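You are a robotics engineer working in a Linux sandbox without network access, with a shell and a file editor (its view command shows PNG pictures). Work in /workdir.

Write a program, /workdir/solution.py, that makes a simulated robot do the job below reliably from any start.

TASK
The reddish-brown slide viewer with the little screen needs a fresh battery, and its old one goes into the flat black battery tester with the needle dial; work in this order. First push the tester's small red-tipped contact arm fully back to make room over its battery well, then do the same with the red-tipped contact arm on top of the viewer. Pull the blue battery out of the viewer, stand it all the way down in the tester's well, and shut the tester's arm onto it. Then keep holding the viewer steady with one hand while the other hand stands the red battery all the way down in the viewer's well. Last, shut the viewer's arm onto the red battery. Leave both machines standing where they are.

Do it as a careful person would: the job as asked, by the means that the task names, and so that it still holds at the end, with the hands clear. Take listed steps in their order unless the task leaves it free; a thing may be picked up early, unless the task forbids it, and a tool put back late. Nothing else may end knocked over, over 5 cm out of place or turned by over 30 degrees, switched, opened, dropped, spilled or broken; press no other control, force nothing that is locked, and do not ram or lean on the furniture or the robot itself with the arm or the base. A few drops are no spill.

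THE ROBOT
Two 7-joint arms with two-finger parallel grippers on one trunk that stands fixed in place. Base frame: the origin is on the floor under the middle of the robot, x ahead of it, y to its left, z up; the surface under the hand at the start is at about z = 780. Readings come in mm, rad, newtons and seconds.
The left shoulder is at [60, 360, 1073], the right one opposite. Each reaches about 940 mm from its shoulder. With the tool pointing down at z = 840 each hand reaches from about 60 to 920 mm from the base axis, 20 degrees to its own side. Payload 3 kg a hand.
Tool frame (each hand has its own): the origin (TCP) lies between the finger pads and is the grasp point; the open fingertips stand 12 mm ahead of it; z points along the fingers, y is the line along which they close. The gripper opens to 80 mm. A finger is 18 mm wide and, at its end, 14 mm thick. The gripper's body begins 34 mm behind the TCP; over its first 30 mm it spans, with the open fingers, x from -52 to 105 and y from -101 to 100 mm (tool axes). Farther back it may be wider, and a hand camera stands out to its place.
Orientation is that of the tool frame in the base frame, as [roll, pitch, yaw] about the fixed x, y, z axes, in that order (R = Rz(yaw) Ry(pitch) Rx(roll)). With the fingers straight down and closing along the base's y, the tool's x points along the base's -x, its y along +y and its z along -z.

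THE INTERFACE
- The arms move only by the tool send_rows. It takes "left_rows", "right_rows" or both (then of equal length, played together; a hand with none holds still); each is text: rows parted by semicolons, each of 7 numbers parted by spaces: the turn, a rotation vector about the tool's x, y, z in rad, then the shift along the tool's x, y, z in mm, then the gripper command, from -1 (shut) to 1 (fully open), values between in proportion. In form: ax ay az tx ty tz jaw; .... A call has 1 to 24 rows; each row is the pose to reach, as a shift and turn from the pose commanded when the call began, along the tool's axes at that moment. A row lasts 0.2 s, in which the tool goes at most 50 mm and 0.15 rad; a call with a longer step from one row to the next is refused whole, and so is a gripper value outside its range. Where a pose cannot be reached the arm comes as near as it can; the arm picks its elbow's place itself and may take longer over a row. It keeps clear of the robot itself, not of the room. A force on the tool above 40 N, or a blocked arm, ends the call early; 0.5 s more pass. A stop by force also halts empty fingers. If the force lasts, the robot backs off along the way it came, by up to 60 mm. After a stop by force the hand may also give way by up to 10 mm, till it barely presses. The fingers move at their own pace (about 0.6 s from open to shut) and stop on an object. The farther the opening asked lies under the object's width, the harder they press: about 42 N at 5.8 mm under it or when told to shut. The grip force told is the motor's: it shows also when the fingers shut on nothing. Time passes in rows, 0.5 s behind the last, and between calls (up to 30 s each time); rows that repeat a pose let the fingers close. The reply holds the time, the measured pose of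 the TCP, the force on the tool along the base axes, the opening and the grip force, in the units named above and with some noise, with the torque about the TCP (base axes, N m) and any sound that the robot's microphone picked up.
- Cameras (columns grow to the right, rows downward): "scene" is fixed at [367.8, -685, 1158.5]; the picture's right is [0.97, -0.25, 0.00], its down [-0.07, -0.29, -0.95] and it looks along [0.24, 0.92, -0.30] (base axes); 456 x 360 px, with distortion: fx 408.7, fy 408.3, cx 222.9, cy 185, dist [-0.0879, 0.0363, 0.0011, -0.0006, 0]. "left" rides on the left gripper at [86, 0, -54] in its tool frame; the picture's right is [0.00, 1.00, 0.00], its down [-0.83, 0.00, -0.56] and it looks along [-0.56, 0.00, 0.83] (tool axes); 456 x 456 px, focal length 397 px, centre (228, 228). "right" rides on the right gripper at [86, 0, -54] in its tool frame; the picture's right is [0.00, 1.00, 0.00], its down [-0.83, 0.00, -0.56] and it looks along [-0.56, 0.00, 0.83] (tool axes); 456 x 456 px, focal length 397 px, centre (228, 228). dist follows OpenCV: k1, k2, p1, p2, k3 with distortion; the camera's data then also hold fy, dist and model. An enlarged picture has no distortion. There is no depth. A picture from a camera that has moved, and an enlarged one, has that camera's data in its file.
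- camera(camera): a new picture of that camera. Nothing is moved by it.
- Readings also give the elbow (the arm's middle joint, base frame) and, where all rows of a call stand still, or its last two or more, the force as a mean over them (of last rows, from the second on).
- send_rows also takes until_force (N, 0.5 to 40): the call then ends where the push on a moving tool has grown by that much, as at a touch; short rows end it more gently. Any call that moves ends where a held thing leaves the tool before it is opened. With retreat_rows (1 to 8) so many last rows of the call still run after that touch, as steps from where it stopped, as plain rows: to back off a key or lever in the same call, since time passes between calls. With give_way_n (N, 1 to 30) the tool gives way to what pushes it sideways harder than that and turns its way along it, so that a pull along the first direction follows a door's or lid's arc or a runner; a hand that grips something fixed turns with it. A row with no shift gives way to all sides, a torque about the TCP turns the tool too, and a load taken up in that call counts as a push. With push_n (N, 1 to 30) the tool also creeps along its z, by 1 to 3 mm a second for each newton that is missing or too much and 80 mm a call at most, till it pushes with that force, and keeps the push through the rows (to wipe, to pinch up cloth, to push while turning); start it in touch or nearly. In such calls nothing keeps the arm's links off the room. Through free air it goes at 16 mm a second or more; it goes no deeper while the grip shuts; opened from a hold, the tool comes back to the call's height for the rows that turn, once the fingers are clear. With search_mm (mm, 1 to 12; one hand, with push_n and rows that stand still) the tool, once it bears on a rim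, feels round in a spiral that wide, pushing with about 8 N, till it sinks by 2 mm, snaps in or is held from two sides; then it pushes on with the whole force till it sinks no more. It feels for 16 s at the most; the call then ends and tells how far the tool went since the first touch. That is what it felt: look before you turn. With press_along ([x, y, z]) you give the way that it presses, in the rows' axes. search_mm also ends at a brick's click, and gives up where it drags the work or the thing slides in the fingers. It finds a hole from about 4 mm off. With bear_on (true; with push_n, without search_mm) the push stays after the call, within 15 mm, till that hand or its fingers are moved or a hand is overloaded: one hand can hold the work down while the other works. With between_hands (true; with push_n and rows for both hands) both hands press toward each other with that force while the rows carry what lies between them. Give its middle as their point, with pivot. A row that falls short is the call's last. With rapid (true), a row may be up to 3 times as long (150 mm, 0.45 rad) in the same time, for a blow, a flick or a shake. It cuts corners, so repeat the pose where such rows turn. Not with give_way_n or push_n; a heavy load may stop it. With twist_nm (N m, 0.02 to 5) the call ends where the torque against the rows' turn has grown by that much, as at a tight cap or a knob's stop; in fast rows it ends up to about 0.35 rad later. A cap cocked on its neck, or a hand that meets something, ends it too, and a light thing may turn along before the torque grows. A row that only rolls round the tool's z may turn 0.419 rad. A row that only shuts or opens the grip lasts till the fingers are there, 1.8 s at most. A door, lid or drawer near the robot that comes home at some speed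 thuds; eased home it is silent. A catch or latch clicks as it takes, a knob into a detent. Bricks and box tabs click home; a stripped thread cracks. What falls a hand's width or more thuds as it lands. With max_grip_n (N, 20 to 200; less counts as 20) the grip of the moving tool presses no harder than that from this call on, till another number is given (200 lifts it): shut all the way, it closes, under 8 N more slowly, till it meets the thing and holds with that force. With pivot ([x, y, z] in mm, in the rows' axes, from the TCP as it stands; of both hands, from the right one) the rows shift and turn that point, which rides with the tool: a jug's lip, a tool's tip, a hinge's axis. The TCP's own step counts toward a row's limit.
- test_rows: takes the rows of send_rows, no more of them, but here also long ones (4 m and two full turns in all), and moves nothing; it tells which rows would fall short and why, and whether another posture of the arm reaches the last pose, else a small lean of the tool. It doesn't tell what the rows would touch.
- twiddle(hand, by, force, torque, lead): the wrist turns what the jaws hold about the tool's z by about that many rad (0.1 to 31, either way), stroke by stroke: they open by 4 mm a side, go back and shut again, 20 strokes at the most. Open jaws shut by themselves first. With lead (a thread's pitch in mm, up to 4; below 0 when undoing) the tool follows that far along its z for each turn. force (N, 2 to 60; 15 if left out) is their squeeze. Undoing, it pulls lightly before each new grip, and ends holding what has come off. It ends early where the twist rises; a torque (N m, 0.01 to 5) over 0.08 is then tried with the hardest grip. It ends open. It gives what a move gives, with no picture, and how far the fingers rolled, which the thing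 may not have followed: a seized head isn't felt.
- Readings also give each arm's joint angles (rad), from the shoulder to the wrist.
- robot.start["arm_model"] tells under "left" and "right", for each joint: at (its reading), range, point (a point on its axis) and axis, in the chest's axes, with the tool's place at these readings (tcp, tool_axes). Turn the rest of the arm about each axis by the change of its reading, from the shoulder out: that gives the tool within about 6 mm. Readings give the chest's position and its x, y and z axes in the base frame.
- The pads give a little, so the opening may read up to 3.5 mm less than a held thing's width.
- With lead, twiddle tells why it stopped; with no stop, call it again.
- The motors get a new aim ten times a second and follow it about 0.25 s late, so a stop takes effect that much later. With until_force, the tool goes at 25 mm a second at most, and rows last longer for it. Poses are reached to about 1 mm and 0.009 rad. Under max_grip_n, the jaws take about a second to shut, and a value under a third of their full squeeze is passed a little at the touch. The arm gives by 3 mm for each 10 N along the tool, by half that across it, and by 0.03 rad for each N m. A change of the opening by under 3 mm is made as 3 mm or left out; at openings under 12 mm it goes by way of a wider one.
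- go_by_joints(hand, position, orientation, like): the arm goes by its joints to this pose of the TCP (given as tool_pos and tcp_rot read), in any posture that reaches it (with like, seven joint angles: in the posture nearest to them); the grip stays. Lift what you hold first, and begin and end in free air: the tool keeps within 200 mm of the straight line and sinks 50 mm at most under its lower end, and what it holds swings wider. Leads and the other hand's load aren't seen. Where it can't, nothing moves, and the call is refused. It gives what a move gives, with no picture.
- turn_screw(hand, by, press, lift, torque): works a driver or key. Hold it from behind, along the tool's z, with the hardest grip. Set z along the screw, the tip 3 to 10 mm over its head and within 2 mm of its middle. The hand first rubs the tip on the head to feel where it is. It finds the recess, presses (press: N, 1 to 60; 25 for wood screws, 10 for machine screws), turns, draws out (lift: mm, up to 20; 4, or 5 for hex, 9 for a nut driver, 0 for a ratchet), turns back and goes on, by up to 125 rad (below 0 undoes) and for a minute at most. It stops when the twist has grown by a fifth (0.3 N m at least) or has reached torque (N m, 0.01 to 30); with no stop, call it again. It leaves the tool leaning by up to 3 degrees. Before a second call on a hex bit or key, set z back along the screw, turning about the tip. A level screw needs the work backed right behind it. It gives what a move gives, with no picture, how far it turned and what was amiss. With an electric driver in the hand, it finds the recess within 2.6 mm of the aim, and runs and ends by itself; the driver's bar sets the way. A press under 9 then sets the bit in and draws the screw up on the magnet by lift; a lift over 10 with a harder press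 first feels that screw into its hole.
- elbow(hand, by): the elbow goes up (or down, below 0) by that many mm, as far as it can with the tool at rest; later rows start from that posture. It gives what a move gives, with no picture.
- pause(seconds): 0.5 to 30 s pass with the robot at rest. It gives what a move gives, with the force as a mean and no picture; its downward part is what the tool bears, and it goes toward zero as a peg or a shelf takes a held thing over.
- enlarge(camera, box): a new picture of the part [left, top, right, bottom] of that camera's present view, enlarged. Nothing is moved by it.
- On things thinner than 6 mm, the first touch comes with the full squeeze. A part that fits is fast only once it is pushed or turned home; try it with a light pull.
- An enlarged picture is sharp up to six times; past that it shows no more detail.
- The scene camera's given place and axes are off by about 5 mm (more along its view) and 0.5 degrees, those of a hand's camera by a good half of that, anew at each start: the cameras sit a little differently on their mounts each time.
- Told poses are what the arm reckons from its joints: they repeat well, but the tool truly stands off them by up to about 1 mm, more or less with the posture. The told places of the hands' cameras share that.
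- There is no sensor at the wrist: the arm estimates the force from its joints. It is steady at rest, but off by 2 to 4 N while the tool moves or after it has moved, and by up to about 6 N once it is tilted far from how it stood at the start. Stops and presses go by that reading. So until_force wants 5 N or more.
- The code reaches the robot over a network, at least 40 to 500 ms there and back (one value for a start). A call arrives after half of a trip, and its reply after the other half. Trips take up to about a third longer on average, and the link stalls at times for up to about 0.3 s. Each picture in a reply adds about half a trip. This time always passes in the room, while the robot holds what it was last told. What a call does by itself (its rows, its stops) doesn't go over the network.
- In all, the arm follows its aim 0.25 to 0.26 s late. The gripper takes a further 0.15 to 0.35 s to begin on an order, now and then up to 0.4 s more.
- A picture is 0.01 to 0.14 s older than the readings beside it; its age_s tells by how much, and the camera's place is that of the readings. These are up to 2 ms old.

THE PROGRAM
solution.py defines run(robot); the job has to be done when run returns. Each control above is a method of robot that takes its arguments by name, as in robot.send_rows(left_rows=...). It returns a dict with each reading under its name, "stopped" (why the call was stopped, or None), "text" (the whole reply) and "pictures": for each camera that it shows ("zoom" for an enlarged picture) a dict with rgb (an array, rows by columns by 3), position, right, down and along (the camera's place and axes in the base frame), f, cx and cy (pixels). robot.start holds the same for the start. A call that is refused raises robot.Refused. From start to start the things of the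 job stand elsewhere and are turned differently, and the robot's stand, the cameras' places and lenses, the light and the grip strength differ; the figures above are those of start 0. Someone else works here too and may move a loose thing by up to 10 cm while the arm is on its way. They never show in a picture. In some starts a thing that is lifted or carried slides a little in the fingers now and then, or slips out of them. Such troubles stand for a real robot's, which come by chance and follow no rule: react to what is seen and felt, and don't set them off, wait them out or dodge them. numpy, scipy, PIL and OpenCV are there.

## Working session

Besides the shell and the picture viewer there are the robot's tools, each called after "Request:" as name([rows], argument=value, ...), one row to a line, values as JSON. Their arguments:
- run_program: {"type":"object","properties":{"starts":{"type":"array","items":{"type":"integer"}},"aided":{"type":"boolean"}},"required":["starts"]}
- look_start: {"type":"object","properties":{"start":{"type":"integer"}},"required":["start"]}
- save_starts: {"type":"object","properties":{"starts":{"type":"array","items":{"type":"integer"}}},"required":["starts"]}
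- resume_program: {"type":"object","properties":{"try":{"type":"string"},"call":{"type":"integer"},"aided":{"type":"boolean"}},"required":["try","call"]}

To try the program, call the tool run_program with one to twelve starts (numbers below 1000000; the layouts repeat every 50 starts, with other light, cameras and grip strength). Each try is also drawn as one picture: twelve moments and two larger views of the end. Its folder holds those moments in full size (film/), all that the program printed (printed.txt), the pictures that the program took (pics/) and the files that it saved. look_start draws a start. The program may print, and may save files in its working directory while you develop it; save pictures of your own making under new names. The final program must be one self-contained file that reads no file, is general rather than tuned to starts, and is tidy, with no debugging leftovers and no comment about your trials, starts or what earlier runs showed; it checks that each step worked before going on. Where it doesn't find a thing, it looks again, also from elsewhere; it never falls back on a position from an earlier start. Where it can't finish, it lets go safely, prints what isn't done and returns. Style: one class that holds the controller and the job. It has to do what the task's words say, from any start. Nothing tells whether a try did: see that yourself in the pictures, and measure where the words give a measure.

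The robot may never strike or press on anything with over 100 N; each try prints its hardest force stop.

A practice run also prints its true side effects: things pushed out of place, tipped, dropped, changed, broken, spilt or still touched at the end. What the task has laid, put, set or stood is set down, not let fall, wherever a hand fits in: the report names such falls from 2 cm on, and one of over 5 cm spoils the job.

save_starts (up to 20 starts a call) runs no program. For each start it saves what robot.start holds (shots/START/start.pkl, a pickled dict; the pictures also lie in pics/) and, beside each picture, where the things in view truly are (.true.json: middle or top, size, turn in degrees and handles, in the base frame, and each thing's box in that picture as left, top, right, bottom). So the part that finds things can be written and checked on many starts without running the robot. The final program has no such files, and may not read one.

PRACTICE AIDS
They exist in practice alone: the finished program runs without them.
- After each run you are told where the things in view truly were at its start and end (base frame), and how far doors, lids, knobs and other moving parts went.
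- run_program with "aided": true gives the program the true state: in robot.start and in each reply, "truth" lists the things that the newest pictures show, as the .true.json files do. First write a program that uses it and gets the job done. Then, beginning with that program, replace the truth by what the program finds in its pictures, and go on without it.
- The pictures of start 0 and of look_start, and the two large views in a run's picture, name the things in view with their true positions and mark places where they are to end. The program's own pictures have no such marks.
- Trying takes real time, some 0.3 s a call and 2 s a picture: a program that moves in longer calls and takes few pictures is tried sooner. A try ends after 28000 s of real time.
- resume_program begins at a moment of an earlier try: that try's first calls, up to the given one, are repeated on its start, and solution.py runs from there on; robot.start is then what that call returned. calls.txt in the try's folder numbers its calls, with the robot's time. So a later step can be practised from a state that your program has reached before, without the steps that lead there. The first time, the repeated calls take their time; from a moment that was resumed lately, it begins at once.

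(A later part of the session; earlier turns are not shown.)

```bash
cd /workdir; cat src/40_see.py
```

```text
    # ---------------------------------------------------------------- seeing

    def view(self, hand):
        """A picture of the hand's camera, with the camera's told place and the arms that may be in its way."""
        picture = self.robot.camera(camera=hand)["pictures"][hand]
        rgb, place = picture["rgb"].astype("f4"), np.array(picture["position"])
        balls = [self.balls(side, self.joints(side)[None], self.state[side + "_gripper_width"]) for side in HANDS]
        centres, radii = np.vstack([b[0][0] for b in balls]), np.hstack([b[1] for b in balls])
        apart = (np.linalg.norm(centres - place, axis=1) > radii) & (radii > 5)
        return dict(hand=hand, rgb=rgb, logs=np.log(rgb + 10), place=place, centres=centres[apart], radii=radii[apart],
                    axes=np.stack([picture[key] for key in ("right", "down", "along")], 1),
                    f=picture["f"], middle=np.array([picture["cx"], picture["cy"]]) - 0.5)

    def eye(self, view, mount=None):
        """The camera's place and axes, corrected by how it sits on its mount."""
        mount = self.mount[view["hand"]] if mount is None else mount
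        return view["place"] + view["axes"] @ mount[:3], view["axes"] @ Rotation.from_rotvec(mount[3:]).as_matrix()

    def pixels(self, view, points, mount=None):
        place, axes = self.eye(view, mount)
        local = (points - place) @ axes
        return view["middle"] + view["f"] * local[..., :2] / np.maximum(local[..., 2:], 1)

    def in_sight(self, view, points, own):
        """Which points lie in the picture with nothing before them; own names the boxes that they belong to."""
        rays = self.eye(view)[0] - points
        clear = (np.abs(self.pixels(view, points) - view["middle"]) < view["middle"] - 5).all(1)
        for owner, part, origin, axes, low, high in self.boxes():
            if not own(owner, part):
                bounds = (np.array([low, high])[:, None] - (points - origin) @ axes) / (rays @ axes + 1e-9)
                clear &= bounds.max(0).min(1) < np.maximum(bounds.min(0).max(1), 0.01)
        offsets = view["centres"] - points[:, None]
        nearest = np.clip(offsets @ rays[..., None] / (rays * rays).sum(1)[:, None, None], 0, 1) * rays[:, None]
        return clear & (np.linalg.norm(offsets - nearest, axis=2) > 0.9 * view["radii"]).all(1)

    def scan(self, view, figure, guesses, shifts, width):
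        """The guess, moved by one of the shifts, whose figure lies best on edges, to within width mm."""
        width = max(1.2, width * view["f"] / np.linalg.norm(guesses[0][:3] - view["place"]))
        soft, scores = cv2.GaussianBlur(view["logs"], (0, 0), 0.6 * width), []
        for guess in guesses:
            lines = figure(guess)
            middles, lefts = across(self.pixels(view, lines[:, :2] + shifts[:, None, None]))
            rise = sample(soft, middles + width * lefts) - sample(soft, middles - width * lefts)
            scores.append(np.tanh((rise * lines[:, 2]).sum(-1) / 0.5).mean(1))
        best, shift = np.unravel_index(np.argmax(scores), np.shape(scores))
        return np.r_[guesses[best][:3] + shifts[shift], guesses[best][3:]]

    def match(self, view, lines, reach):
        """For each stroke the nearest clear edge within reach pixels: its pixel, its normal and the trust in it."""
        ends = self.pixels(view, lines[:, :2])
        middles, lefts = across(ends)
        steps = np.arange(-reach - 2, reach + 2.1, 0.5)
        rgb = sum(sample(view["rgb"], (k * ends[:, 0] + (1 - k) * ends[:, 1])[:, None] + steps[:, None] * lefts[:, None])
                  for k in (0.25, 0.5, 0.75)) / 3
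        signal = (rgb / (rgb.mean(1, keepdims=True) + 10) * lines[:, None, 2]).sum(-1)
        rise = 6 * gaussian_filter1d(signal, 1.8, order=1, mode="nearest")
        before, at, after = rise[:, :-2], rise[:, 1:-1], rise[:, 2:]
        merit = np.tanh(at / 0.3) * ((at >= before) & (at > after)) * np.exp(-(steps[1:-1] / reach) ** 2 / 2)
        rows, best = np.arange(len(lines)), merit.argmax(1)
        before, at, after = before[rows, best], at[rows, best], after[rows, best]
        offsets = steps[best + 1] + np.clip(0.25 * (after - before) / (2 * at - before - after + 1e-9), -0.5, 0.5)
        length = np.linalg.norm(ends[:, 1] - ends[:, 0], axis=1)
        worth = np.clip(length / 2.5, 0, 1)
        return middles + offsets[:, None] * lefts, lefts, worth * np.clip((at - 0.08) / 0.15, 0, 1) * (merit.max(1) > 0), worth

    def refine(self, view, figure, pose, prior, spread, own):
        """Fit a figure to the picture's edges. Gives its pose, how much of it shows and the share that fits."""
        shown = self.in_sight(view, figure(pose)[:, :2].mean(1), own)
        if not shown.any():
            return dict(pose=pose, shown=0, share=0.0)
        scale = view["f"] / np.linalg.norm(pose[:3] - view["place"])

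        def misfits(pose, mount=None):
            return ((self.pixels(view, figure(pose)[shown, :2].mean(1), mount) - targets) * lefts).sum(1)

        for reach in (2.0 + 1.5 * scale, 2.0 + 0.5 * scale, 2.0):
            targets, lefts, trust, worth = self.match(view, figure(pose)[shown], round(reach))
            pose = solve(misfits, trust, pose, prior, np.array(spread, float), reach / 2)
        good = trust * (np.abs(misfits(pose)) < 0.7 + 0.15 * scale)
        return dict(pose=pose, shown=worth.sum(), share=good.sum() / max(worth.sum(), 1), misfits=misfits, trust=good, mask=shown)

    def sight_machine(self, view, name, near, slack=0.6):
        """Fit the marks on a machine's top to the picture, near a pose."""
        coarse, fine = top_figure(name, 6), top_figure(name, 3)
        guesses = near + np.outer(np.linspace(-0.1, 0.1, 7), [0, 0, 0, 1])
        steps = np.arange(-9, 9.1, 1.5)
        pose = self.scan(view, lambda pose: placed(coarse, pose[:3], about_z(pose[3])), guesses,
                            combinations(steps, steps, [0]), 1.3)
        known, self.machine = self.machine, dict(self.machine, **{name: pose})
        fit = self.refine(view, lambda pose: placed(fine, pose[:3], about_z(pose[3])), pose,
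                          np.r_[near[:2], self.table, near[3]], (4, 4, slack, 0.06),
                          lambda owner, part: (owner, part) == (name, "body"))
        self.machine = known
        return fit

    def level(self, view, height):
        """A grid over the table at some height, the picture's colours there, and which of them it shows."""
        xs, ys = np.arange(300, 900, GRID), np.arange(-540, 460, GRID)
        grid = combinations(xs, ys, [self.table + height]).reshape(len(xs), len(ys), 3)
        pixels = self.pixels(view, grid)
        inside = (np.abs(pixels - view["middle"]) < view["middle"]).all(-1)
        return grid, sample(view["logs"], pixels), inside

    def seek_machine(self, view, name):
        """The best fit of a machine anywhere in the picture and turned any way."""
        grid, logs, inside = self.level(view, TOP[name])
        if not inside.any():
            return dict(shown=0, share=0.0)
        logs = (logs - np.median(logs[inside], axis=0)) * inside[..., None]
        slopes = np.array(np.gradient(cv2.GaussianBlur(logs.mean(-1), (0, 0), 0.8)), "f4")
        slopes /= np.hypot(*slopes) + 0.08
        middle, yaws, scores = np.array([-35, -22, TOP[name]]), np.radians(np.arange(-180, 180, 4)), []
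        marks = placed(top_figure(name, 2), -middle, np.eye(3))
        for yaw in yaws:
            lines = placed(marks, 0, about_z(yaw))
            middles, rights = across(lines[:, :2, :2] / GRID)
            kernel = np.zeros((61, 61, 2), "f4")
            np.add.at(kernel, tuple(np.rint(middles + 30).astype(int).T), -rights * lines[:, 2, :1])
            scores.append(sum(cv2.filter2D(slopes[k], -1, kernel[..., k]) for k in (0, 1)))
        scores, fits = np.array(scores) * (cv2.GaussianBlur(logs @ PAINT[name], (0, 0), 2) > 0.25), []
        for _ in range(4):
            turn, row, column = np.unravel_index(scores.argmax(), scores.shape)
            scores[:, max(row - 4, 0):row + 5, max(column - 4, 0):column + 5] = -np.inf
            pose = np.r_[grid[row, column] - about_z(yaws[turn]) @ middle, yaws[turn]]
            fits.append(self.sight_machine(view, name, pose, 4))
        return max(fits, key=lambda fit: fit["share"] * min(fit["shown"], 40))

    def fit_mount(self, hand, name, fits):
        """Find how the camera sits on its mount from fits of one machine in pictures from all round."""
        def misfits(values):
            return np.concatenate([fit["misfits"](np.r_[values[:2], self.table, values[2]], values[3:]) for fit in fits])

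        prior = np.r_[fits[0]["pose"][[0, 1, 3]], np.zeros(6)]
        values, spread = prior, np.array([10, 10, 0.1, 3, 3, 4, 0.006, 0.006, 0.006])
        for tolerance in (50, 3, 1):
            values = solve(misfits, np.concatenate([fit["trust"] for fit in fits]), values, prior, spread, tolerance)
        self.machine[name], self.mount[hand] = np.r_[values[:2], self.table, values[2]], values[3:]

    def sight_arm(self, view, name):
        """Fit the red tip of a machine's contact arm to the picture; the pose's last value is the arm's angle."""
        origin, axes = self.frame(name)

        def corners(pose):
            return pose[:3] + TIP_CORNERS @ arm_axes(pose[3]) @ axes.T

        def outline(pose):
            hull = cv2.convexHull(self.pixels(view, corners(pose)).astype("f4"), clockwise=True, returnPoints=False)
            return np.append(hull, hull[0])

        guesses = [np.r_[origin + axes @ hinge(name), angle] for angle in np.radians(np.arange(-2, 104, 1.5))]
        pose = self.scan(view, lambda pose: strokes(corners(pose)[outline(pose)], TINT["red"], 2), guesses,
                         np.zeros((1, 3)), 0.7)
        lines = strokes(TIP_CORNERS[outline(pose)], TINT["red"], 2)
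        fit = self.refine(view, lambda pose: placed(lines, pose[:3], axes @ arm_axes(pose[3]).T), pose, pose,
                          (0.1, 0.1, 0.1, 0.1), lambda owner, part: (owner, part) == (name, "arm"))
        tips = self.pixels(view, np.array([corners(fit["pose"] + [0, 0, 0, turn]).mean(0) for turn in (0, 0.05)]))
        return dict(fit, telling=np.linalg.norm(tips[1] - tips[0]))

    def sight_cell(self, view, colour, guesses, shifts, spread, owner=None):
        """Fit a battery to the picture, starting from the best of the guesses and shifts."""
        eye = self.eye(view)[0]

        def figure(pose):
            return cell_figure(colour, pose, eye)

        pose = self.scan(view, figure, guesses, shifts, 1.2)
        return self.refine(view, figure, pose, pose, spread, lambda whose, part: part == "cell" and whose in (colour, owner))

    def sight_loose(self, view, colour, near):
        """Fit a battery that stands or lies close to a pose."""
        steps, lying = np.arange(-12, 12.1, 1.5), near[4] > 1
        guesses = near + np.outer(np.linspace(-0.3, 0.3, 7) if lying else [0], [0, 0, 0, 1, 0])
        return self.sight_cell(view, colour, guesses, combinations(steps, steps, [0]), (4, 4, 0.5, 0.1 * lying, 0))

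    def sight_in_well(self, view, colour, name):
        steps = np.arange(-2, 2.1, 1)
        return self.sight_cell(view, colour, [cell_pose(self.frame(name)[0] + FLOOR[name] * UP, UP)],
                               combinations(steps, steps, [0]), (1, 1, 0.5, 0, 0), name)

    def sight_load(self, view, colour):
        """Fit the battery in the camera's own hand, where it may have slid and turned between the fingers."""
        tcp, turn = self.tool(view["hand"])
        foot, axis = np.array(self.carried[view["hand"]]) @ turn.T
        ahead = np.cross(turn[:, 1], UP)
        heading, tilt, guesses = np.arctan2(ahead[1], ahead[0]), np.arctan2(axis @ ahead, axis[2]), []
        for angle in np.linspace(-0.3, 0.3, 13):
            middle = Rotation.from_rotvec(angle * turn[:, 1]).apply(foot + axis * CELL_LENGTH / 2)
            guesses.append(np.r_[tcp + middle, heading, tilt + angle])
        shifts = combinations(np.arange(-9, 9.1, 1.5), np.arange(-12, 6.1, 2), [-0.6, 0.6]) @ [ahead, UP, turn[:, 1]]
        return self.sight_cell(view, colour, guesses, shifts, (3, 3, 3, 0, 0.1))

    def support(self, place):
        """The height above the table of what lies beneath a place."""
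        for name in self.machine:
            origin, axes = self.frame(name)
            local = ((place - origin) @ axes)[:2]
            if (local > BODY[name][0][:2]).all() and (local < BODY[name][1][:2]).all():
                return TOP[name]
        return 0.0

    def seek_cell(self, view, colour):
        """The best fit of a battery that stands or lies anywhere on the table or on a machine."""
        grid, logs, inside = self.level(view, 18)
        amount = cv2.GaussianBlur(np.clip(logs @ TINT[colour] - VIVID[colour], 0, 0.4) * inside, (0, 0), 2)
        eye, steps, fits = self.eye(view)[0], np.arange(-15, 15.1, 2), [dict(shown=0, share=0.0)]
        while amount.max() > 0.03 and len(fits) < 20:
            spot = grid.reshape(-1, 3)[amount.argmax()]
            amount[np.linalg.norm(grid - spot, axis=-1) < 28] = 0
            for height in (0, *TOP.values()):
                x, y, z = spot + (eye - spot) * height / (eye - spot)[2]
                if self.support(np.array([x, y, z])) == height:
                    standing = [np.array([x, y, self.table + height + CELL_LENGTH / 2, 0, 0])]
                    lying = [np.array([x, y, self.table + height + CELL_RADIUS, heading, np.pi / 2])
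                             for heading in np.radians(np.arange(0, 360, 12))]
                    fits += [self.sight_cell(view, colour, guesses, combinations(steps, steps, [0]), (4, 4, 1.5, turn, 0))
                             for guesses, turn in ((standing, 0), (lying, 0.1))]
        return max(fits, key=lambda fit: fit["share"] * min(fit["shown"], 25))
```

```bash
cd /workdir; cat src/50_look.py src/60_job.py src/90_run.py
```

```text
    # ---------------------------------------------------------------- looking

    def face(self, hand, name):
        """Point the fingers down at a machine from a little way off, which also shows it to the hand's camera."""
        origin, axes = self.frame(name)
        heading, lean = self.random.uniform((0, 0), (2 * np.pi, 0.5), (60, 2)).T
        turns = attitude(heading, lean, np.pi)
        places = origin + axes @ [-30, -8, TOP[name]] - 130 * turns[:, :, 2]
        ways = self.feasible(hand, turns, places[:, None], 20 * lean, lambda owner, part: False, 0.1, 80)
        return any(self.take_up(way) for way in ways[:4])

    def overlook(self, hand, x, y):
        """Hold the hand's camera high above a place on the table, looking straight down."""
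        swivel = np.linspace(-1.5, 1.5, 7)
        turns = attitude(np.pi + swivel, CAMERA_TILT, np.pi)
        places = np.array([x, y, self.table + 480]) - turns @ CAMERA_PLACE
        ways = self.feasible(hand, turns, places[:, None], 18 * np.abs(swivel), lambda owner, part: False, 0, 80)
        return any(self.take_up(way) for way in ways[:2])

    def hands_for(self, name):
        return sorted(HANDS, key=lambda hand: -SIDE[hand] * self.machine[name][1])

    def looks(self):
        """Pictures from where the hands are, from over each open and empty well, and from high above the table."""
        self.let_go()
        yield from map(self.view, HANDS)
        for name in list(self.machine):
            if self.is_open(name) and not self.loaded[name]:
                hand = next((hand for hand in self.hands_for(name) if self.face(hand, name)), None)
                if hand:
                    yield self.view(hand)
        for hand, x, y in LOOKOUTS:
            if self.overlook(hand, x, y):
                yield self.view(hand)

    def find_machines(self, *names):
        missing = list(names)
        for view in self.looks():
            for name in missing.copy():
                fit = self.seek_machine(view, name)
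                if trusted(fit, 40, 0.7):
                    self.machine[name] = np.r_[fit["pose"][:2], self.table, fit["pose"][3]]
                    missing.remove(name)
            if not missing:
                return
        raise RuntimeError(f"the {missing[0]} is nowhere to be seen")

    def find_cell(self, colour):
        for view in self.looks():
            for name in self.machine:
                if self.is_open(name) and not self.loaded[name] and self.in_well(view, colour, name):
                    self.loaded[name] = colour
                    return
            fit = self.seek_cell(view, colour)
            if trusted(fit):
                self.loose[colour] = fit["pose"]
                return
        raise RuntimeError(f"the {colour} battery is nowhere to be seen")

    def calibrate(self, hand):
        """Roll the hand above a machine and work out from three pictures how its camera is mounted."""
        low, high = self.chain[hand]["low"][6], self.chain[hand]["high"][6]
        for name in ("tester", "tester", "viewer", "viewer"):
            if self.face(hand, name):
                posture, fits = self.joints(hand), []
                rolls = (low + high) / 2 + np.array([-1.9, 0, 1.9])
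                for roll in rolls if posture[6] < rolls[1] else rolls[::-1]:
                    way = np.r_[posture[:6], roll]
                    if self.go(hand, way) or self.park(OTHER[hand]) and self.go(hand, way):
                        fits.append(self.sight_machine(self.view(hand), name, self.machine[name], 4))
                if sum(trusted(fit, 40) for fit in fits) == 3:
                    return self.fit_mount(hand, name, fits)
                self.find_machines(name)
        raise RuntimeError(f"the {hand} camera gets no clear view of either machine")

    def check_machine(self, view, name):
        """Correct the machine's pose by the picture. False if it has moved so that plans have to be made anew."""
        known = self.machine[name]
        way = self.eye(view)[0] - known[:3] - TOP[name] * UP
        if way[2] < 0.45 * np.linalg.norm(way):
            return True
        fit = self.sight_machine(view, name, known)
        if fit["shown"] < 20:
            return True
        if not trusted(fit, 20):
            self.find_machines(name)
            return False
        self.machine[name] = fit["pose"]
        return np.linalg.norm(fit["pose"][:2] - known[:2]) < 8 and abs(fit["pose"][3] - known[3]) < 0.08

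    def check_arm(self, hand, name):
        """Read the contact arm's angle from a picture that shows it well."""
        for _ in range(4):
            view = self.view(hand)
            if self.check_machine(view, name):
                fit = self.sight_arm(view, name)
                if trusted(fit, 10, 0.45) and fit["telling"] > 1.2:
                    self.angle[name] = fit["pose"][3]
                    return
            if not self.face(hand, name):
                self.let_go()
                hand = next((hand for hand in self.hands_for(name) if self.face(hand, name)), hand)
        raise RuntimeError(f"the {name}'s contact arm can't be made out")

    def check_load(self, view, colour):
        """Correct the carried battery's place in the hand by the picture. True if it is there and upright."""
        hand = view["hand"]
        if not self.carried[hand]:
            return False
        fit = self.sight_load(view, colour)
        tcp, turn = self.tool(hand)
        if trusted(fit, 30, 0.45):
            foot, axis = cell_ends(fit["pose"])
            self.carried[hand] = ((foot - tcp) @ turn, axis @ turn)
        return turn[2] @ self.carried[hand][1] > np.cos(0.05)

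    def in_well(self, view, colour, name):
        return trusted(self.sight_in_well(view, colour, name), 12, 0.45)

    def is_open(self, name):
        return self.angle[name] > ARM_OPEN - 0.07

    def is_shut(self, name):
        return self.angle[name] < ARM_SHUT + 0.04

    # ---------------------------------------------------------------- the job

    def engage(self, name, ways_for, gap, steady=True):
        """Bring a hand to the start of one of the ways, with the other one holding the machine steady, or None."""
        if not (steady and self.still_held()):
            self.let_go()
        way, hold = self.pair_up(name, ways_for) if steady else (next(iter(cheapest(ways_for(2))), None), None)
        if hold is not self.holding:
            self.let_go()
        if way and (hold is self.holding or self.hold(hold)):
            if not self.carried[way["hand"]]:
                self.set_jaw(way["hand"], gap)
            if self.take_up(way):
                return way
        self.let_go()
        return None

    def swing(self, name, opening):
        """Push the machine's contact arm fully back, or shut it onto the battery, harder with each attempt."""
        presses = 0
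        for _ in range(8):
            way = self.engage(name, lambda effort: self.ways_to_swing(name, opening, effort), 0)
            if not (way and self.check_machine(self.view(way["hand"]), name)):
                continue
            hand, (origin, axes) = way["hand"], self.frame(name)
            path = origin + (self.opening_path if opening else self.shutting_path)(name, axes.T @ way["turn"]) @ axes.T
            onward = axes @ (arm_axes(ARM_OPEN)[2] if opening else -UP)
            depth, force = (2 * presses, 8) if opening else (8 + 3 * presses, 14 + 7 * presses)
            if self.follow(hand, path[1:-1], step=[30, 6] + [9] * 8):
                self.follow(hand, [path[-1] + depth * onward], step=2, until_force=force)
                presses = min(presses + 1, 2)
            back = self.aim[hand][0] - 10 * onward
            self.follow(hand, [back, back + (20 if opening else 40) * UP - 25 * way["turn"][:, 2]], step=[10, 30])
            self.angle[name] = ARM_OPEN if opening else ARM_SHUT
            self.check_arm(hand, name)
            if (self.is_open if opening else self.is_shut)(name):
                self.angle[name] = ARM_OPEN if opening else ARM_SHUT
                return
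        raise RuntimeError(f"the {name}'s contact arm would not {'open' if opening else 'shut'}")

    def grasp(self, hand, pose, height):
        """Close the fingers on the battery at a pose and lift it to a height."""
        self.set_jaw(hand, 0)
        (tcp, turn), (foot, axis) = self.tool(hand), cell_ends(pose)
        if self.state[hand + "_gripper_width"] > 1.5 * CELL_RADIUS:
            self.carried[hand] = ((foot - tcp) @ turn, axis @ turn)
        if not self.rise(hand, height):
            self.rise(hand, height)

    def release(self, hand, gap, height):
        self.carried[hand] = None
        self.set_jaw(hand, gap)
        self.rise(hand, height)

    def pull(self, source, name):
        """Take the battery out of one machine's well, with a grip that suits the named machine too."""
        onward = self.ways_at_well(name, 2)
        way = self.engage(source, lambda effort: favour(self.ways_at_well(source, effort), onward), CELL_GAP)
        if way and self.check_machine(self.view(way["hand"]), source):
            hand, foot = way["hand"], self.frame(source)[0] + FLOOR[source] * UP
            place = foot - grip_offset(way["turn"])
            self.follow(hand, [place + 70 * UP, place + 30 * UP], step=25)
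            if self.follow(hand, [place], step=5, until_force=10):
                self.grasp(hand, cell_pose(foot, UP), way["path"][0, 2])
            else:
                self.rise(hand, way["path"][0, 2])
            self.loaded[source] = None

    def pick(self, colour, name):
        """Take up a loose battery, if it stands with a grip that suits the named machine, watching it on the way down."""
        self.let_go()
        pose, ways = self.loose[colour], self.ways_to_pick(colour)
        foot, axis = cell_ends(pose)
        if axis[2] > 0.5:
            goal, _ = self.pair_up(name, lambda effort: favour(self.ways_at_well(name, effort), ways))
            ways = cheapest(favour(ways, [goal] if goal else []))
        else:
            ways = (way for way in cheapest(ways) if self.ways_to_set_down(
                way["hand"], (foot - way["path"][-1]) @ way["turn"], axis @ way["turn"]))
        way = next(iter(ways), None)
        if not way:
            self.loose.pop(colour)
            return
        hand, height = way["hand"], way["path"][0, 2]
        self.set_jaw(hand, way["gap"])
        if not self.take_up(way):
            return
        for above in (32, 0, None):
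            fit = self.sight_loose(self.view(hand), colour, self.loose[colour])
            if not trusted(fit, 20, 0.4):
                self.loose.pop(colour)
                break
            self.loose[colour] = fit["pose"]
            place = way["path"][-1] + fit["pose"][:3] - pose[:3]
            if np.linalg.norm(fit["pose"][:3] - pose[:3]) > 12 or abs(fit["pose"][3] - pose[3]) > 0.15:
                break
            if above is None:
                if np.linalg.norm(place - self.tool(hand)[0]) < 5:
                    return self.grasp(hand, self.loose.pop(colour), height)
            elif not self.follow(hand, [place + above * UP], step=5, until_force=10):
                break
        self.rise(hand, height)

    def set_down(self, hand, colour):
        """Put the carried battery on a free patch of the table."""
        self.let_go()
        for _ in range(4):
            ways = self.ways_to_set_down(hand, *self.carried[hand]) if self.carried[hand] else []
            if not (ways and self.take_up(ways[0]) and self.carried[hand]):
                continue
            by_ends = abs(self.carried[hand][1][1]) > 0.5
            if by_ends or self.check_load(self.view(hand), colour):
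                (place, turn), (foot, axis) = self.aim[hand], self.carried[hand]
                lowest = place[2] + turn[2] @ foot - self.table - CELL_RADIUS * by_ends
                self.follow(hand, place - np.outer([lowest - 8, lowest + 4], UP), step=[5, 2], until_force=7)
                self.loose[colour] = cell_pose(self.tool(hand)[0] + turn @ foot, turn @ axis)
                self.loose[colour][[2, 4]] = (self.table + CELL_RADIUS, np.pi / 2) if by_ends else (self.table + CELL_LENGTH / 2, 0)
                self.release(hand, 70 if by_ends else 48, place[2])
                return

    def lower(self, hand, colour, name):
        """Stand the carried battery all the way down in the well beneath it and let go; on the rim, try a little aside."""
        height, depth = self.aim[hand][0][2], TOP[name] - FLOOR[name]

        def seat():
            origin, axes = self.frame(name)
            foot, axis = self.carried[hand]
            return origin + axes @ nudge + (FLOOR[name] + 10) * UP - self.aim[hand][1] @ (foot + 10 * axis)

        for nudge in NUDGES:
            view = self.view(hand)
            if not (self.check_machine(view, name) and self.check_load(view, colour)):
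                return False
            place = seat()
            above = self.follow(hand, place + np.outer([78, depth + 6], UP), step=5, until_force=8)
            if above and self.check_load(self.view(hand), colour) and (name == "tester" or self.still_held()):
                if np.linalg.norm(seat() - place) > 1.2:
                    place = seat()
                self.follow(hand, place + np.outer([depth + 4, depth - 4, 4, -4], UP), step=[3, 2, 5, 2], until_force=7)
                if self.carried[hand] and self.tool(hand)[0][2] < place[2] + 6:
                    self.release(hand, CELL_GAP, height)
                    return True
            self.rise(hand, height)
            if name == "viewer" and not self.still_held():
                return False
        return False

    def insert(self, hand, colour, name):
        """Stand the carried battery in the machine's well; if that fails, on the table, to be gripped afresh."""
        for _ in range(4):
            if not self.carried[hand]:
                return False
            way = self.engage(name, lambda effort: self.ways_at_well(name, effort), 0, name == "viewer")
            if way and self.lower(hand, colour, name):
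                view = self.view(hand)
                if self.check_machine(view, name) and self.in_well(view, colour, name):
                    self.loaded[name] = colour
                else:
                    self.find_cell(colour)
                return self.loaded[name] == colour
        self.set_down(hand, colour)
        return False

    def bring(self, colour, name):
        """Get a battery from wherever it is into the machine's well."""
        for _ in range(20):
            source = next((source for source in self.loaded if self.loaded[source] == colour), None)
            if self.carrier():
                if self.insert(self.carrier(), colour, name):
                    return
            elif source:
                self.pull(source, name)
            elif colour in self.loose:
                self.pick(colour, name)
            else:
                self.find_cell(colour)
        raise RuntimeError(f"the {colour} battery would not go into the {name}")

    def survey(self):
        self.find_machines("viewer", "tester")
        self.find_cell("red")
        for hand in ("left", "right"):
            self.calibrate(hand)

    def stand_clear(self, colour):
        """Put down what is still carried and take both hands away."""
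        self.let_go()
        if self.carrier():
            self.set_down(self.carrier(), colour)
        for hand in sorted(HANDS, key=lambda hand: -self.tool(hand)[0][2]):
            self.park(hand)

    def work(self):
        steps = [("find the machines and the red battery", self.survey),
                 ("push the tester's contact arm back", lambda: self.swing("tester", True)),
                 ("push the viewer's contact arm back", lambda: self.swing("viewer", True)),
                 ("move the blue battery into the tester", lambda: self.bring("blue", "tester")),
                 ("shut the tester's contact arm", lambda: self.swing("tester", False)),
                 ("stand the red battery in the viewer", lambda: self.bring("red", "viewer")),
                 ("shut the viewer's contact arm", lambda: self.swing("viewer", False))]
        try:
            while steps:
                steps[0][1]()
                steps.pop(0)
        except (RuntimeError, self.robot.Refused) as trouble:
            print(f"Stopped: {trouble}. Not done: {'; '.join(words for words, _ in steps)}.")
        self.stand_clear("red" if self.loaded["tester"] else "blue")
def run(robot):
    BatterySwap(robot).work()
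```

```bash
cd /workdir; cat dev/replay.py dev/t_all.py dev/t_show.py; cat dev/aid.py; cat mk.sh; ls dev runs | head -120
```

```text
import sys,pickle,glob,re,numpy as np,cv2,time
sys.path.insert(0,'/workdir')
import solution as S
from solution import *
START=pickle.load(open('/workdir/shots/0/start.pkl','rb'))
class R:
    start=START
    class Refused(Exception): pass
def make(): return BatterySwap(R())
def truth_pose(T,name):
    w=[t for t in T if t['name'].endswith('well') and name in t['name']]
    return np.array([*w[0]['top'][:2],780,np.radians(w[0]['yaw'])]) if w else None
def load(b,f):
    d=pickle.load(open(f,'rb'));b.state=dict(START,**d['state']);T=d['truth']
    for name in('viewer','tester'):
        p=truth_pose(T,name)
        if p is not None:
            b.machine[name]=p
            b.loaded[name]=any(t['name']=='battery' and np.hypot(*(t['centre'][:2]-p[:2]))<5 and t['centre'][2]<780+FLOOR[name]+28 for t in T)
        for t in T:
            if t['name']==name+' contact arm': b.angle[name]=np.radians(t['now'])
    b.robot.camera=lambda camera:dict(pictures={camera:d['pic']})
    return d,b.view(d['hand'])
def draw(b,view,lines,mask=None,good=None,s=2):
    im=cv2.resize(view['rgb'].astype('u1'),None,fx=s,fy=s,interpolation=cv2.INTER_CUBIC)
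    if mask is not None: lines=lines[mask]
    P=(b.pixels(view,lines[:,:2].mean(1))+.5)*s-.5
    for i,p in enumerate(P): cv2.circle(im,(int(round(p[0]*16)),int(round(p[1]*16))),20,(0,255,0) if good is None or good[i]>.3 else (255,0,255),-1,cv2.LINE_AA,4)
    return im
def sheet(f,ims,cols):
    ims=list(ims)
    while len(ims)%cols: ims.append(ims[0]*0)
    cv2.imwrite(f,np.vstack([np.hstack(ims[i:i+cols]) for i in range(0,len(ims),cols)])[...,::-1])
def wrap(a): return (a+np.pi)%(2*np.pi)-np.pi
from replay import *
import collections
M=pickle.load(open('mounts.pkl','rb'));O=collections.defaultdict(list)
for run in sorted(glob.glob('/workdir/runs/011_*'))[int(sys.argv[1])::2]:
    for f in sorted(glob.glob(run+'/*.pkl')):
        b=make();b.mount=M[run];d,v=load(b,f);name,tag,hand=d['name'],d['tag'],d['hand'];col='red' if int(f.split('/')[-1][:2])>22 else 'blue';key=f[14:-4]
        b.carried[hand]=d['carried'];tcp,T=b.tool(hand);Bs=[t for t in d['truth'] if t['name']=='battery' and t['centre'][0]<795]
        if name in MARKS and truth_pose(d['truth'],name) is not None and tag!='calib':
            p=b.machine[name];way=b.eye(v)[0]-p[:3]-TOP[name]*UP;fit=b.sight_machine(v,name,p)
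            if way[2]>.45*np.linalg.norm(way):
                e=fit['pose']-p;O['M '+name+' '+tag].append((fit['shown'],fit['share'],np.hypot(*e[:2]),e[2],np.degrees(e[3]),key));
                if trusted(fit,20): b.machine[name]=fit['pose']
            if tag=='after' and any(t['name']==name+' contact arm' for t in d['truth']):
                fit=b.sight_arm(v,name);O[f'A {name} {b.angle[name]>1}'].append((fit['shown'],fit['share'],np.degrees(fit['pose'][3]-b.angle[name]),fit['telling'],0,key))
            if tag in('placed','before','after') and b.angle[name]>1 and not d['carried']:
                fit=b.sight_in_well(v,'blue' if name=='tester' or col=='blue' else 'red',name);O[f'W {name} {b.loaded[name]}'].append((fit['shown'],fit['share'],0,0,0,key))
        if d['carried'] and d['state'][hand+'_gripper_width']>20 and tag in('lifted','before','rim'):
            B=min(Bs,key=lambda t:np.linalg.norm(t['centre']-tcp));fit=b.sight_load(v,col);e=fit['pose'][:3]-B['centre'];ah=np.cross(T[:,1],UP)
            O[f'L {col} {tag}'].append((fit['shown'],fit['share'],e@ah,e[2],abs(np.degrees(fit['pose'][4]))-B['tilt'] if B['tilt'] else np.degrees(fit['pose'][4]),key))
        if name=='red' or tag=='survey':
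            B=[t for t in Bs if t['centre'][2]<810];b.machine={k:p for k,p in b.machine.items()};fit=b.seek_cell(v,'red')
            ok=B and 'pose' in fit and np.linalg.norm(fit['pose'][:3]-B[0]['centre'])<10
            O[f'S {tag} {bool(B)} {bool(ok)}'].append((fit['shown'],fit['share'],np.linalg.norm(fit['pose'][:2]-B[0]['centre'][:2]) if ok else 0,fit.get('pose',[0]*5)[4],0,key))
pickle.dump(O,open(f'/tmp/O{sys.argv[1]}.pkl','wb'))
import pickle,numpy as np,collections
O=collections.defaultdict(list)
for i in(0,1):
    for k,v in pickle.load(open(f'/tmp/O{i}.pkl','rb')).items(): O[k]+=v
for k in sorted(O):
    a=np.array([r[:5] for r in O[k]]);q=lambda c:'%.2f/%.2f/%.2f'%tuple(np.percentile(a[:,c],[0,50,100]))
    print(f'{k:22s}{len(a):3d} shown {q(0)} share {q(1)} | {q(2)} | {q(3)} | {q(4)}',O[k][a[:,1].argmin()][5][4:])
import pickle, time
T0=time.time()
def _log(self,*a): print('%5.1f %3d'%(self.state['time_s'],time.time()-T0),*a) if not(a[0]=='hop' and a[2] and np.abs(a[4]).max()<.15) else None
BatterySwap.log=_log
def _absorb(self,rep,quiet=False):
    T=rep.get('truth') or []
    T=T['things'] if isinstance(T,dict) else T
    for t in T:
        n=t['name'];name='tester' if 'tester' in n else 'viewer'
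        if n.endswith(' well'):
            new=(t['top'][0],t['top'][1],np.radians(t['yaw']))
            if name in self.machine and np.hypot(*(np.array(new[:2])-self.machine[name][:2]))>2.5: self.log('MOVED',name,self.machine[name][:2],new[:2])
            self.machine[name]=new
        if n.endswith('contact arm'): self.angle[name]=np.radians(t['now'])
    B=[t for t in T if t['name']=='battery' and t['centre'][0]<790 and abs(t['centre'][2]-805)<2]
    if B and (not quiet or 'red' in self.loose) and not any(self.carried.values()):
        new=np.array([*B[0]['centre'][:2],780.])
        if 'red' in self.loose and np.linalg.norm(new-self.loose['red'][0])>2: self.log('MOVED red',self.loose['red'][0],new)
        self.loose['red']=(new,UP)
    return T
def _check(self,hand,name,tag):
    rep=self.robot.camera(camera=hand);T=_absorb(self,rep,True)
    self.n=getattr(self,'n',0)+1
    pickle.dump(dict(pic=rep['pictures'][hand],truth=T,state={k:v for k,v in self.state.items() if k not in('pictures','truth','text')},hand=hand,name=name,tag=tag,carried=self.carried[hand]),open('%02d_%s_%s_%s.pkl'%(self.n,hand,name,tag),'wb'))
    if tag in('after','placed','lifted'): self.log(tag,name,{k:round(float(np.degrees(v)),1) for k,v in self.angle.items()},[(t['centre'],t['tilt']) for t in T if t['name']=='battery' and t['centre'][0]<820])
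BatterySwap.check=_check
def _survey(self):
    _absorb(self,self.robot.start)
    self.machine.setdefault('tester',(585,140,-np.pi/2))
    for hand,y in(('right',-190),('left',140)):
        assert self.overlook(hand,590,y);self.check(hand,'all','survey')
    self.calibrate('right','viewer');self.calibrate('left','tester');self.log('calibrated')
BatterySwap.survey=_survey

_settle=BatterySwap.settle_aim
def _s2(self,hand,reply,place,turn):
    ok=_settle(self,hand,reply,place,turn)
    extra=[l for l in reply['text'].split('\n') if not l.startswith(('time_s','left_','right_','left j','right j','chest','stops so','truth','stopped in'))]
    if extra: self.log('TEXT',[e[:150] for e in extra],[k for k in reply if not k.startswith(('left','right','chest','time','text','stopped','pictures','truth'))])
    if reply['stopped'] and 'as much as was asked' not in reply['stopped']: self.log('STOP',reply['stopped'][:100],self.tool(hand)[0])
    return ok
BatterySwap.settle_aim=_s2
def _kept(self,hand):
    if self.state[hand+'_gripper_width']<20:
        self.robot.pause(seconds=3)
        for h in HANDS: self.carried[h]=None
        self.let_go()
        for hand,y in(('right',-190),('left',140)):
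            self.overlook(hand,590,y);self.check(hand,'lost','lifted')
        raise SystemExit
BatterySwap.kept=_kept
_print=print
def run(robot):
    global print
    f=open('log.txt','w');print=lambda *a:_print(*a,file=f,flush=True)
    try: BatterySwap(robot).work()
    except SystemExit: pass
#!/bin/bash
cd /workdir; cat src/*.py "$@" > solution.py; python3 -m py_compile solution.py
dev:
aid.py
dbg1.py
evalplan.py
ex1.py
ex2.py
ex3.py
ex4.py
ex5.py
ex6.py
fake.py
ik0.py
kin.py
layouts.py
lib.py
meas.py
mounts.pkl
plan0.py
replay.py
showpk.py
t_all.py
t_cal.py
t_cal2.py
t_dim.py
t_dim2.py
t_seek.py
t_seek2.py
t_show.py

runs:
003_start0
004_start16
005_start6
006_start15
007_start0
007_start20
007_start23
007_start25
008_start20
009_start20
010_start0
010_start1
010_start2
010_start22
010_start24
010_start39
011_start0
011_start22
011_start3
011_start39
011_start4
011_start5
011_start6
011_start61
011_start62
011_start7
011_start8
011_start9
```

```bash
cd /workdir; ./mk.sh; cat dev/showpk.py; ls runs/011_start5/*.pkl | xargs -n1 basename | tr '\n' ' '; python3 dev/showpk.py /tmp/a.png 4 $(ls runs/011_start{0,3,4,5,6,7,8,9}/*_red_*.pkl | head -8)
```

```text
import sys,pickle,numpy as np,cv2
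out,cols,*fs=sys.argv[1:];cols=int(cols)
ims=[]
for f in fs:
    d=pickle.load(open(f,'rb'));im=d['pic']['rgb'].copy()
    cv2.putText(im,f.replace('runs/','').replace('.pkl',''),(3,14),0,.45,(255,255,0));ims.append(im)
    print(f,[(t.get('centre'),t.get('tilt')) for t in d['truth'] if t['name']=='battery' and t['centre'][0]<790],[(t['top'],t['yaw']) for t in d['truth'] if t['name'].endswith(' well')],d['state'][d['hand']+'_tool_pos'],d['state'][d['hand']+'_gripper_width'],d['state']['time_s'])
while len(ims)%cols: ims.append(ims[0]*0)
cv2.imwrite(out,np.vstack([np.hstack(ims[i:i+cols]) for i in range(0,len(ims),cols)])[...,::-1])
01_right_all_survey.pkl 02_left_all_survey.pkl 03_right_viewer_calib.pkl 04_right_viewer_calib.pkl 05_right_viewer_calib.pkl 06_left_tester_calib.pkl 07_left_tester_calib.pkl 08_left_tester_calib.pkl 09_left_tester_holder.pkl 10_right_tester_before.pkl 11_right_tester_after.pkl 12_right_viewer_holder.pkl 13_left_viewer_before.pkl 14_left_viewer_after.pkl 15_right_viewer_holder.pkl 16_left_viewer_before.pkl 17_left_None_grasped.pkl 18_left_None_lifted.pkl 19_left_tester_before.pkl 20_left_tester_rim.pkl 21_left_tester_placed.pkl 22_left_tester_holder.pkl 23_right_tester_before.pkl 24_right_tester_after.pkl 25_left_red_before.pkl 26_left_None_grasped.pkl 27_left_None_lifted.pkl 28_right_viewer_holder.pkl 29_left_viewer_before.pkl 30_left_viewer_rim.pkl 31_left_viewer_placed.pkl 32_right_viewer_holder.pkl 33_left_viewer_before.pkl 34_left_viewer_after.pkl runs/011_start0/25_right_red_before.pkl [([638.0, 89.0, 820.0], 0), ([545.0, -213.0, 805.0], 0)] [([637.0, 90.0, 795.0], -89.0), ([638.0, -78.0, 825.0], -111.0)] [545.0, -210.4, 910.0] 60.4 184.6
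runs/011_start3/25_right_red_before.pkl [([588.0, 140.0, 820.0], 0), ([626.0, -23.0, 805.0], 0)] [([587.0, 140.0, 795.0], -89.0), ([622.0, -177.0, 825.0], 180.0)] [625.9, -21.7, 910.4] 60.3 154.2
runs/011_start4/25_left_red_before.pkl [([586.0, 140.0, 820.0], 0), ([514.0, 14.0, 805.0], 0)] [([585.0, 140.0, 795.0], -90.0), ([646.0, -23.0, 825.0], 63.0)] [514.9, 12.7, 910.7] 59.7 143.8
runs/011_start5/25_left_red_before.pkl [([608.0, 147.0, 820.0], 0), ([487.0, -114.0, 805.0], 0)] [([609.0, 146.0, 795.0], -87.0), ([636.0, -286.0, 825.0], 153.0)] [491.8, -111.0, 910.6] 60.2 165.7
runs/011_start6/25_right_red_before.pkl [([586.0, 140.0, 820.0], 0), ([462.0, 219.0, 805.0], 0)] [([586.0, 140.0, 795.0], -90.0), ([534.0, -336.0, 825.0], -123.0)] [460.7, 217.8, 910.5] 60.0 142.0
runs/011_start7/25_right_red_before.pkl [([692.0, 243.0, 820.0], 0), ([722.0, 143.0, 805.0], 0)] [([691.0, 242.0, 795.0], -94.0), ([691.0, -147.0, 825.0], -129.0)] [721.4, 142.0, 910.6] 59.5 182.1
runs/011_start8/25_right_red_before.pkl [([587.0, 191.0, 820.0], 0), ([442.0, 263.0, 805.0], 0)] [([586.0, 190.0, 795.0], -90.0), ([670.0, -20.0, 825.0], -153.0)] [443.5, 261.3, 910.6] 59.8 154.1
runs/011_start9/25_left_red_before.pkl [([586.0, 90.0, 820.0], 0), ([442.0, 93.0, 805.0], 0)] [([587.0, 90.0, 795.0], -90.0), ([533.0, -110.0, 825.0], 90.0)] [442.8, 93.4, 911.0] 59.8 154.3
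```

View /tmp/a.png

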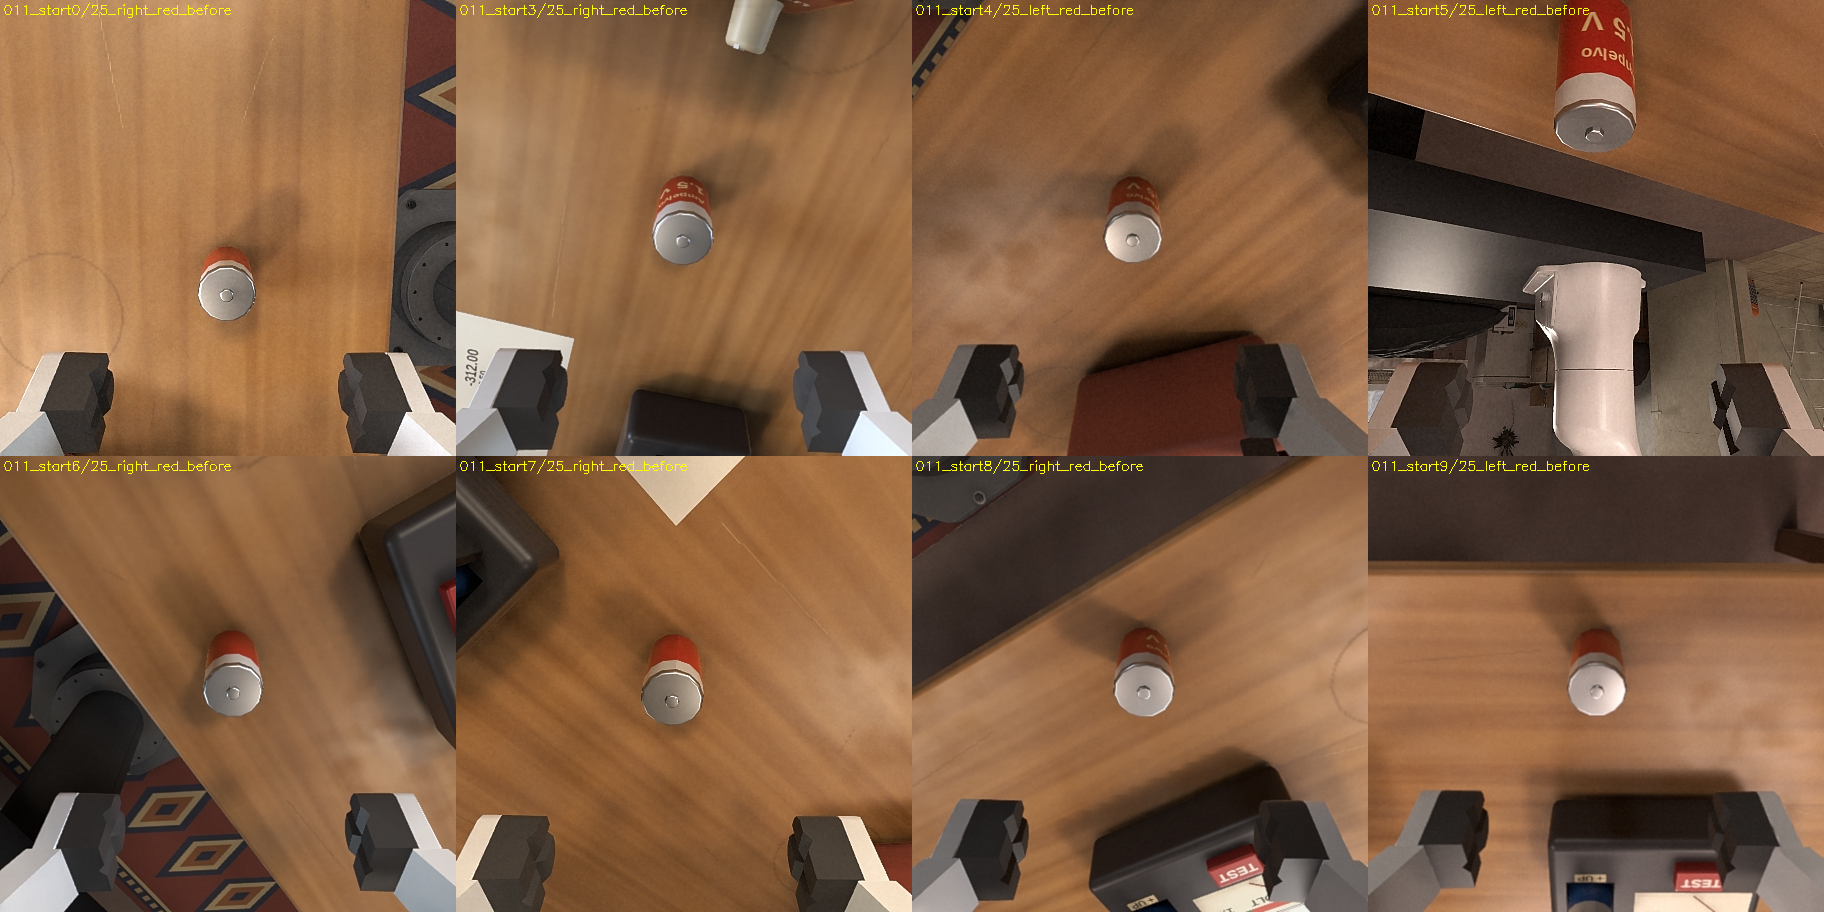

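```bash
cd /workdir; python3 dev/showpk.py /tmp/a.png 4 $(ls runs/011_start{0,3,4,5,6,7}/*_survey.pkl | head -12) | cut -c1-150
```

```text
runs/011_start0/01_right_all_survey.pkl [([637.0, -78.0, 850.0], 0), ([545.0, -213.0, 805.0], 0)] [([635.0, 90.0, 795.0], -90.0), ([637.0, -78.0, 825.
runs/011_start0/02_left_all_survey.pkl [([637.0, -78.0, 850.0], 0), ([545.0, -213.0, 805.0], 0)] [([635.0, 90.0, 795.0], -90.0), ([637.0, -78.0, 825.0
runs/011_start3/01_right_all_survey.pkl [([621.0, -176.0, 850.0], 0), ([626.0, -23.0, 805.0], 0)] [([585.0, 140.0, 795.0], -90.0), ([621.0, -176.0, 82
runs/011_start3/02_left_all_survey.pkl [([621.0, -176.0, 850.0], 0), ([626.0, -23.0, 805.0], 0)] [([585.0, 140.0, 795.0], -90.0), ([621.0, -176.0, 825
runs/011_start4/01_right_all_survey.pkl [([646.0, -24.0, 850.0], 0), ([514.0, 14.0, 805.0], 0)] [([585.0, 140.0, 795.0], -90.0), ([646.0, -25.0, 825.0
runs/011_start4/02_left_all_survey.pkl [([646.0, -24.0, 850.0], 0), ([514.0, 14.0, 805.0], 0)] [([585.0, 140.0, 795.0], -90.0), ([646.0, -25.0, 825.0]
runs/011_start5/01_right_all_survey.pkl [([633.0, -284.0, 850.0], 0), ([487.0, -114.0, 805.0], 0)] [([585.0, 140.0, 795.0], -90.0), ([633.0, -284.0, 8
runs/011_start5/02_left_all_survey.pkl [([633.0, -284.0, 850.0], 0), ([487.0, -114.0, 805.0], 0)] [([585.0, 140.0, 795.0], -90.0), ([633.0, -284.0, 82
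runs/011_start6/01_right_all_survey.pkl [([534.0, -337.0, 850.0], 0), ([462.0, 219.0, 805.0], 0)] [([585.0, 140.0, 795.0], -90.0), ([534.0, -337.0, 82
runs/011_start6/02_left_all_survey.pkl [([534.0, -337.0, 850.0], 0), ([462.0, 219.0, 805.0], 0)] [([585.0, 140.0, 795.0], -90.0), ([534.0, -337.0, 825
runs/011_start7/01_right_all_survey.pkl [([691.0, -147.0, 850.0], 0), ([722.0, 143.0, 805.0], 0)] [([685.0, 240.0, 795.0], -90.0), ([691.0, -147.0, 82
runs/011_start7/02_left_all_survey.pkl [([691.0, -147.0, 850.0], 0), ([722.0, 143.0, 805.0], 0)] [([685.0, 240.0, 795.0], -90.0), ([691.0, -147.0, 825
```

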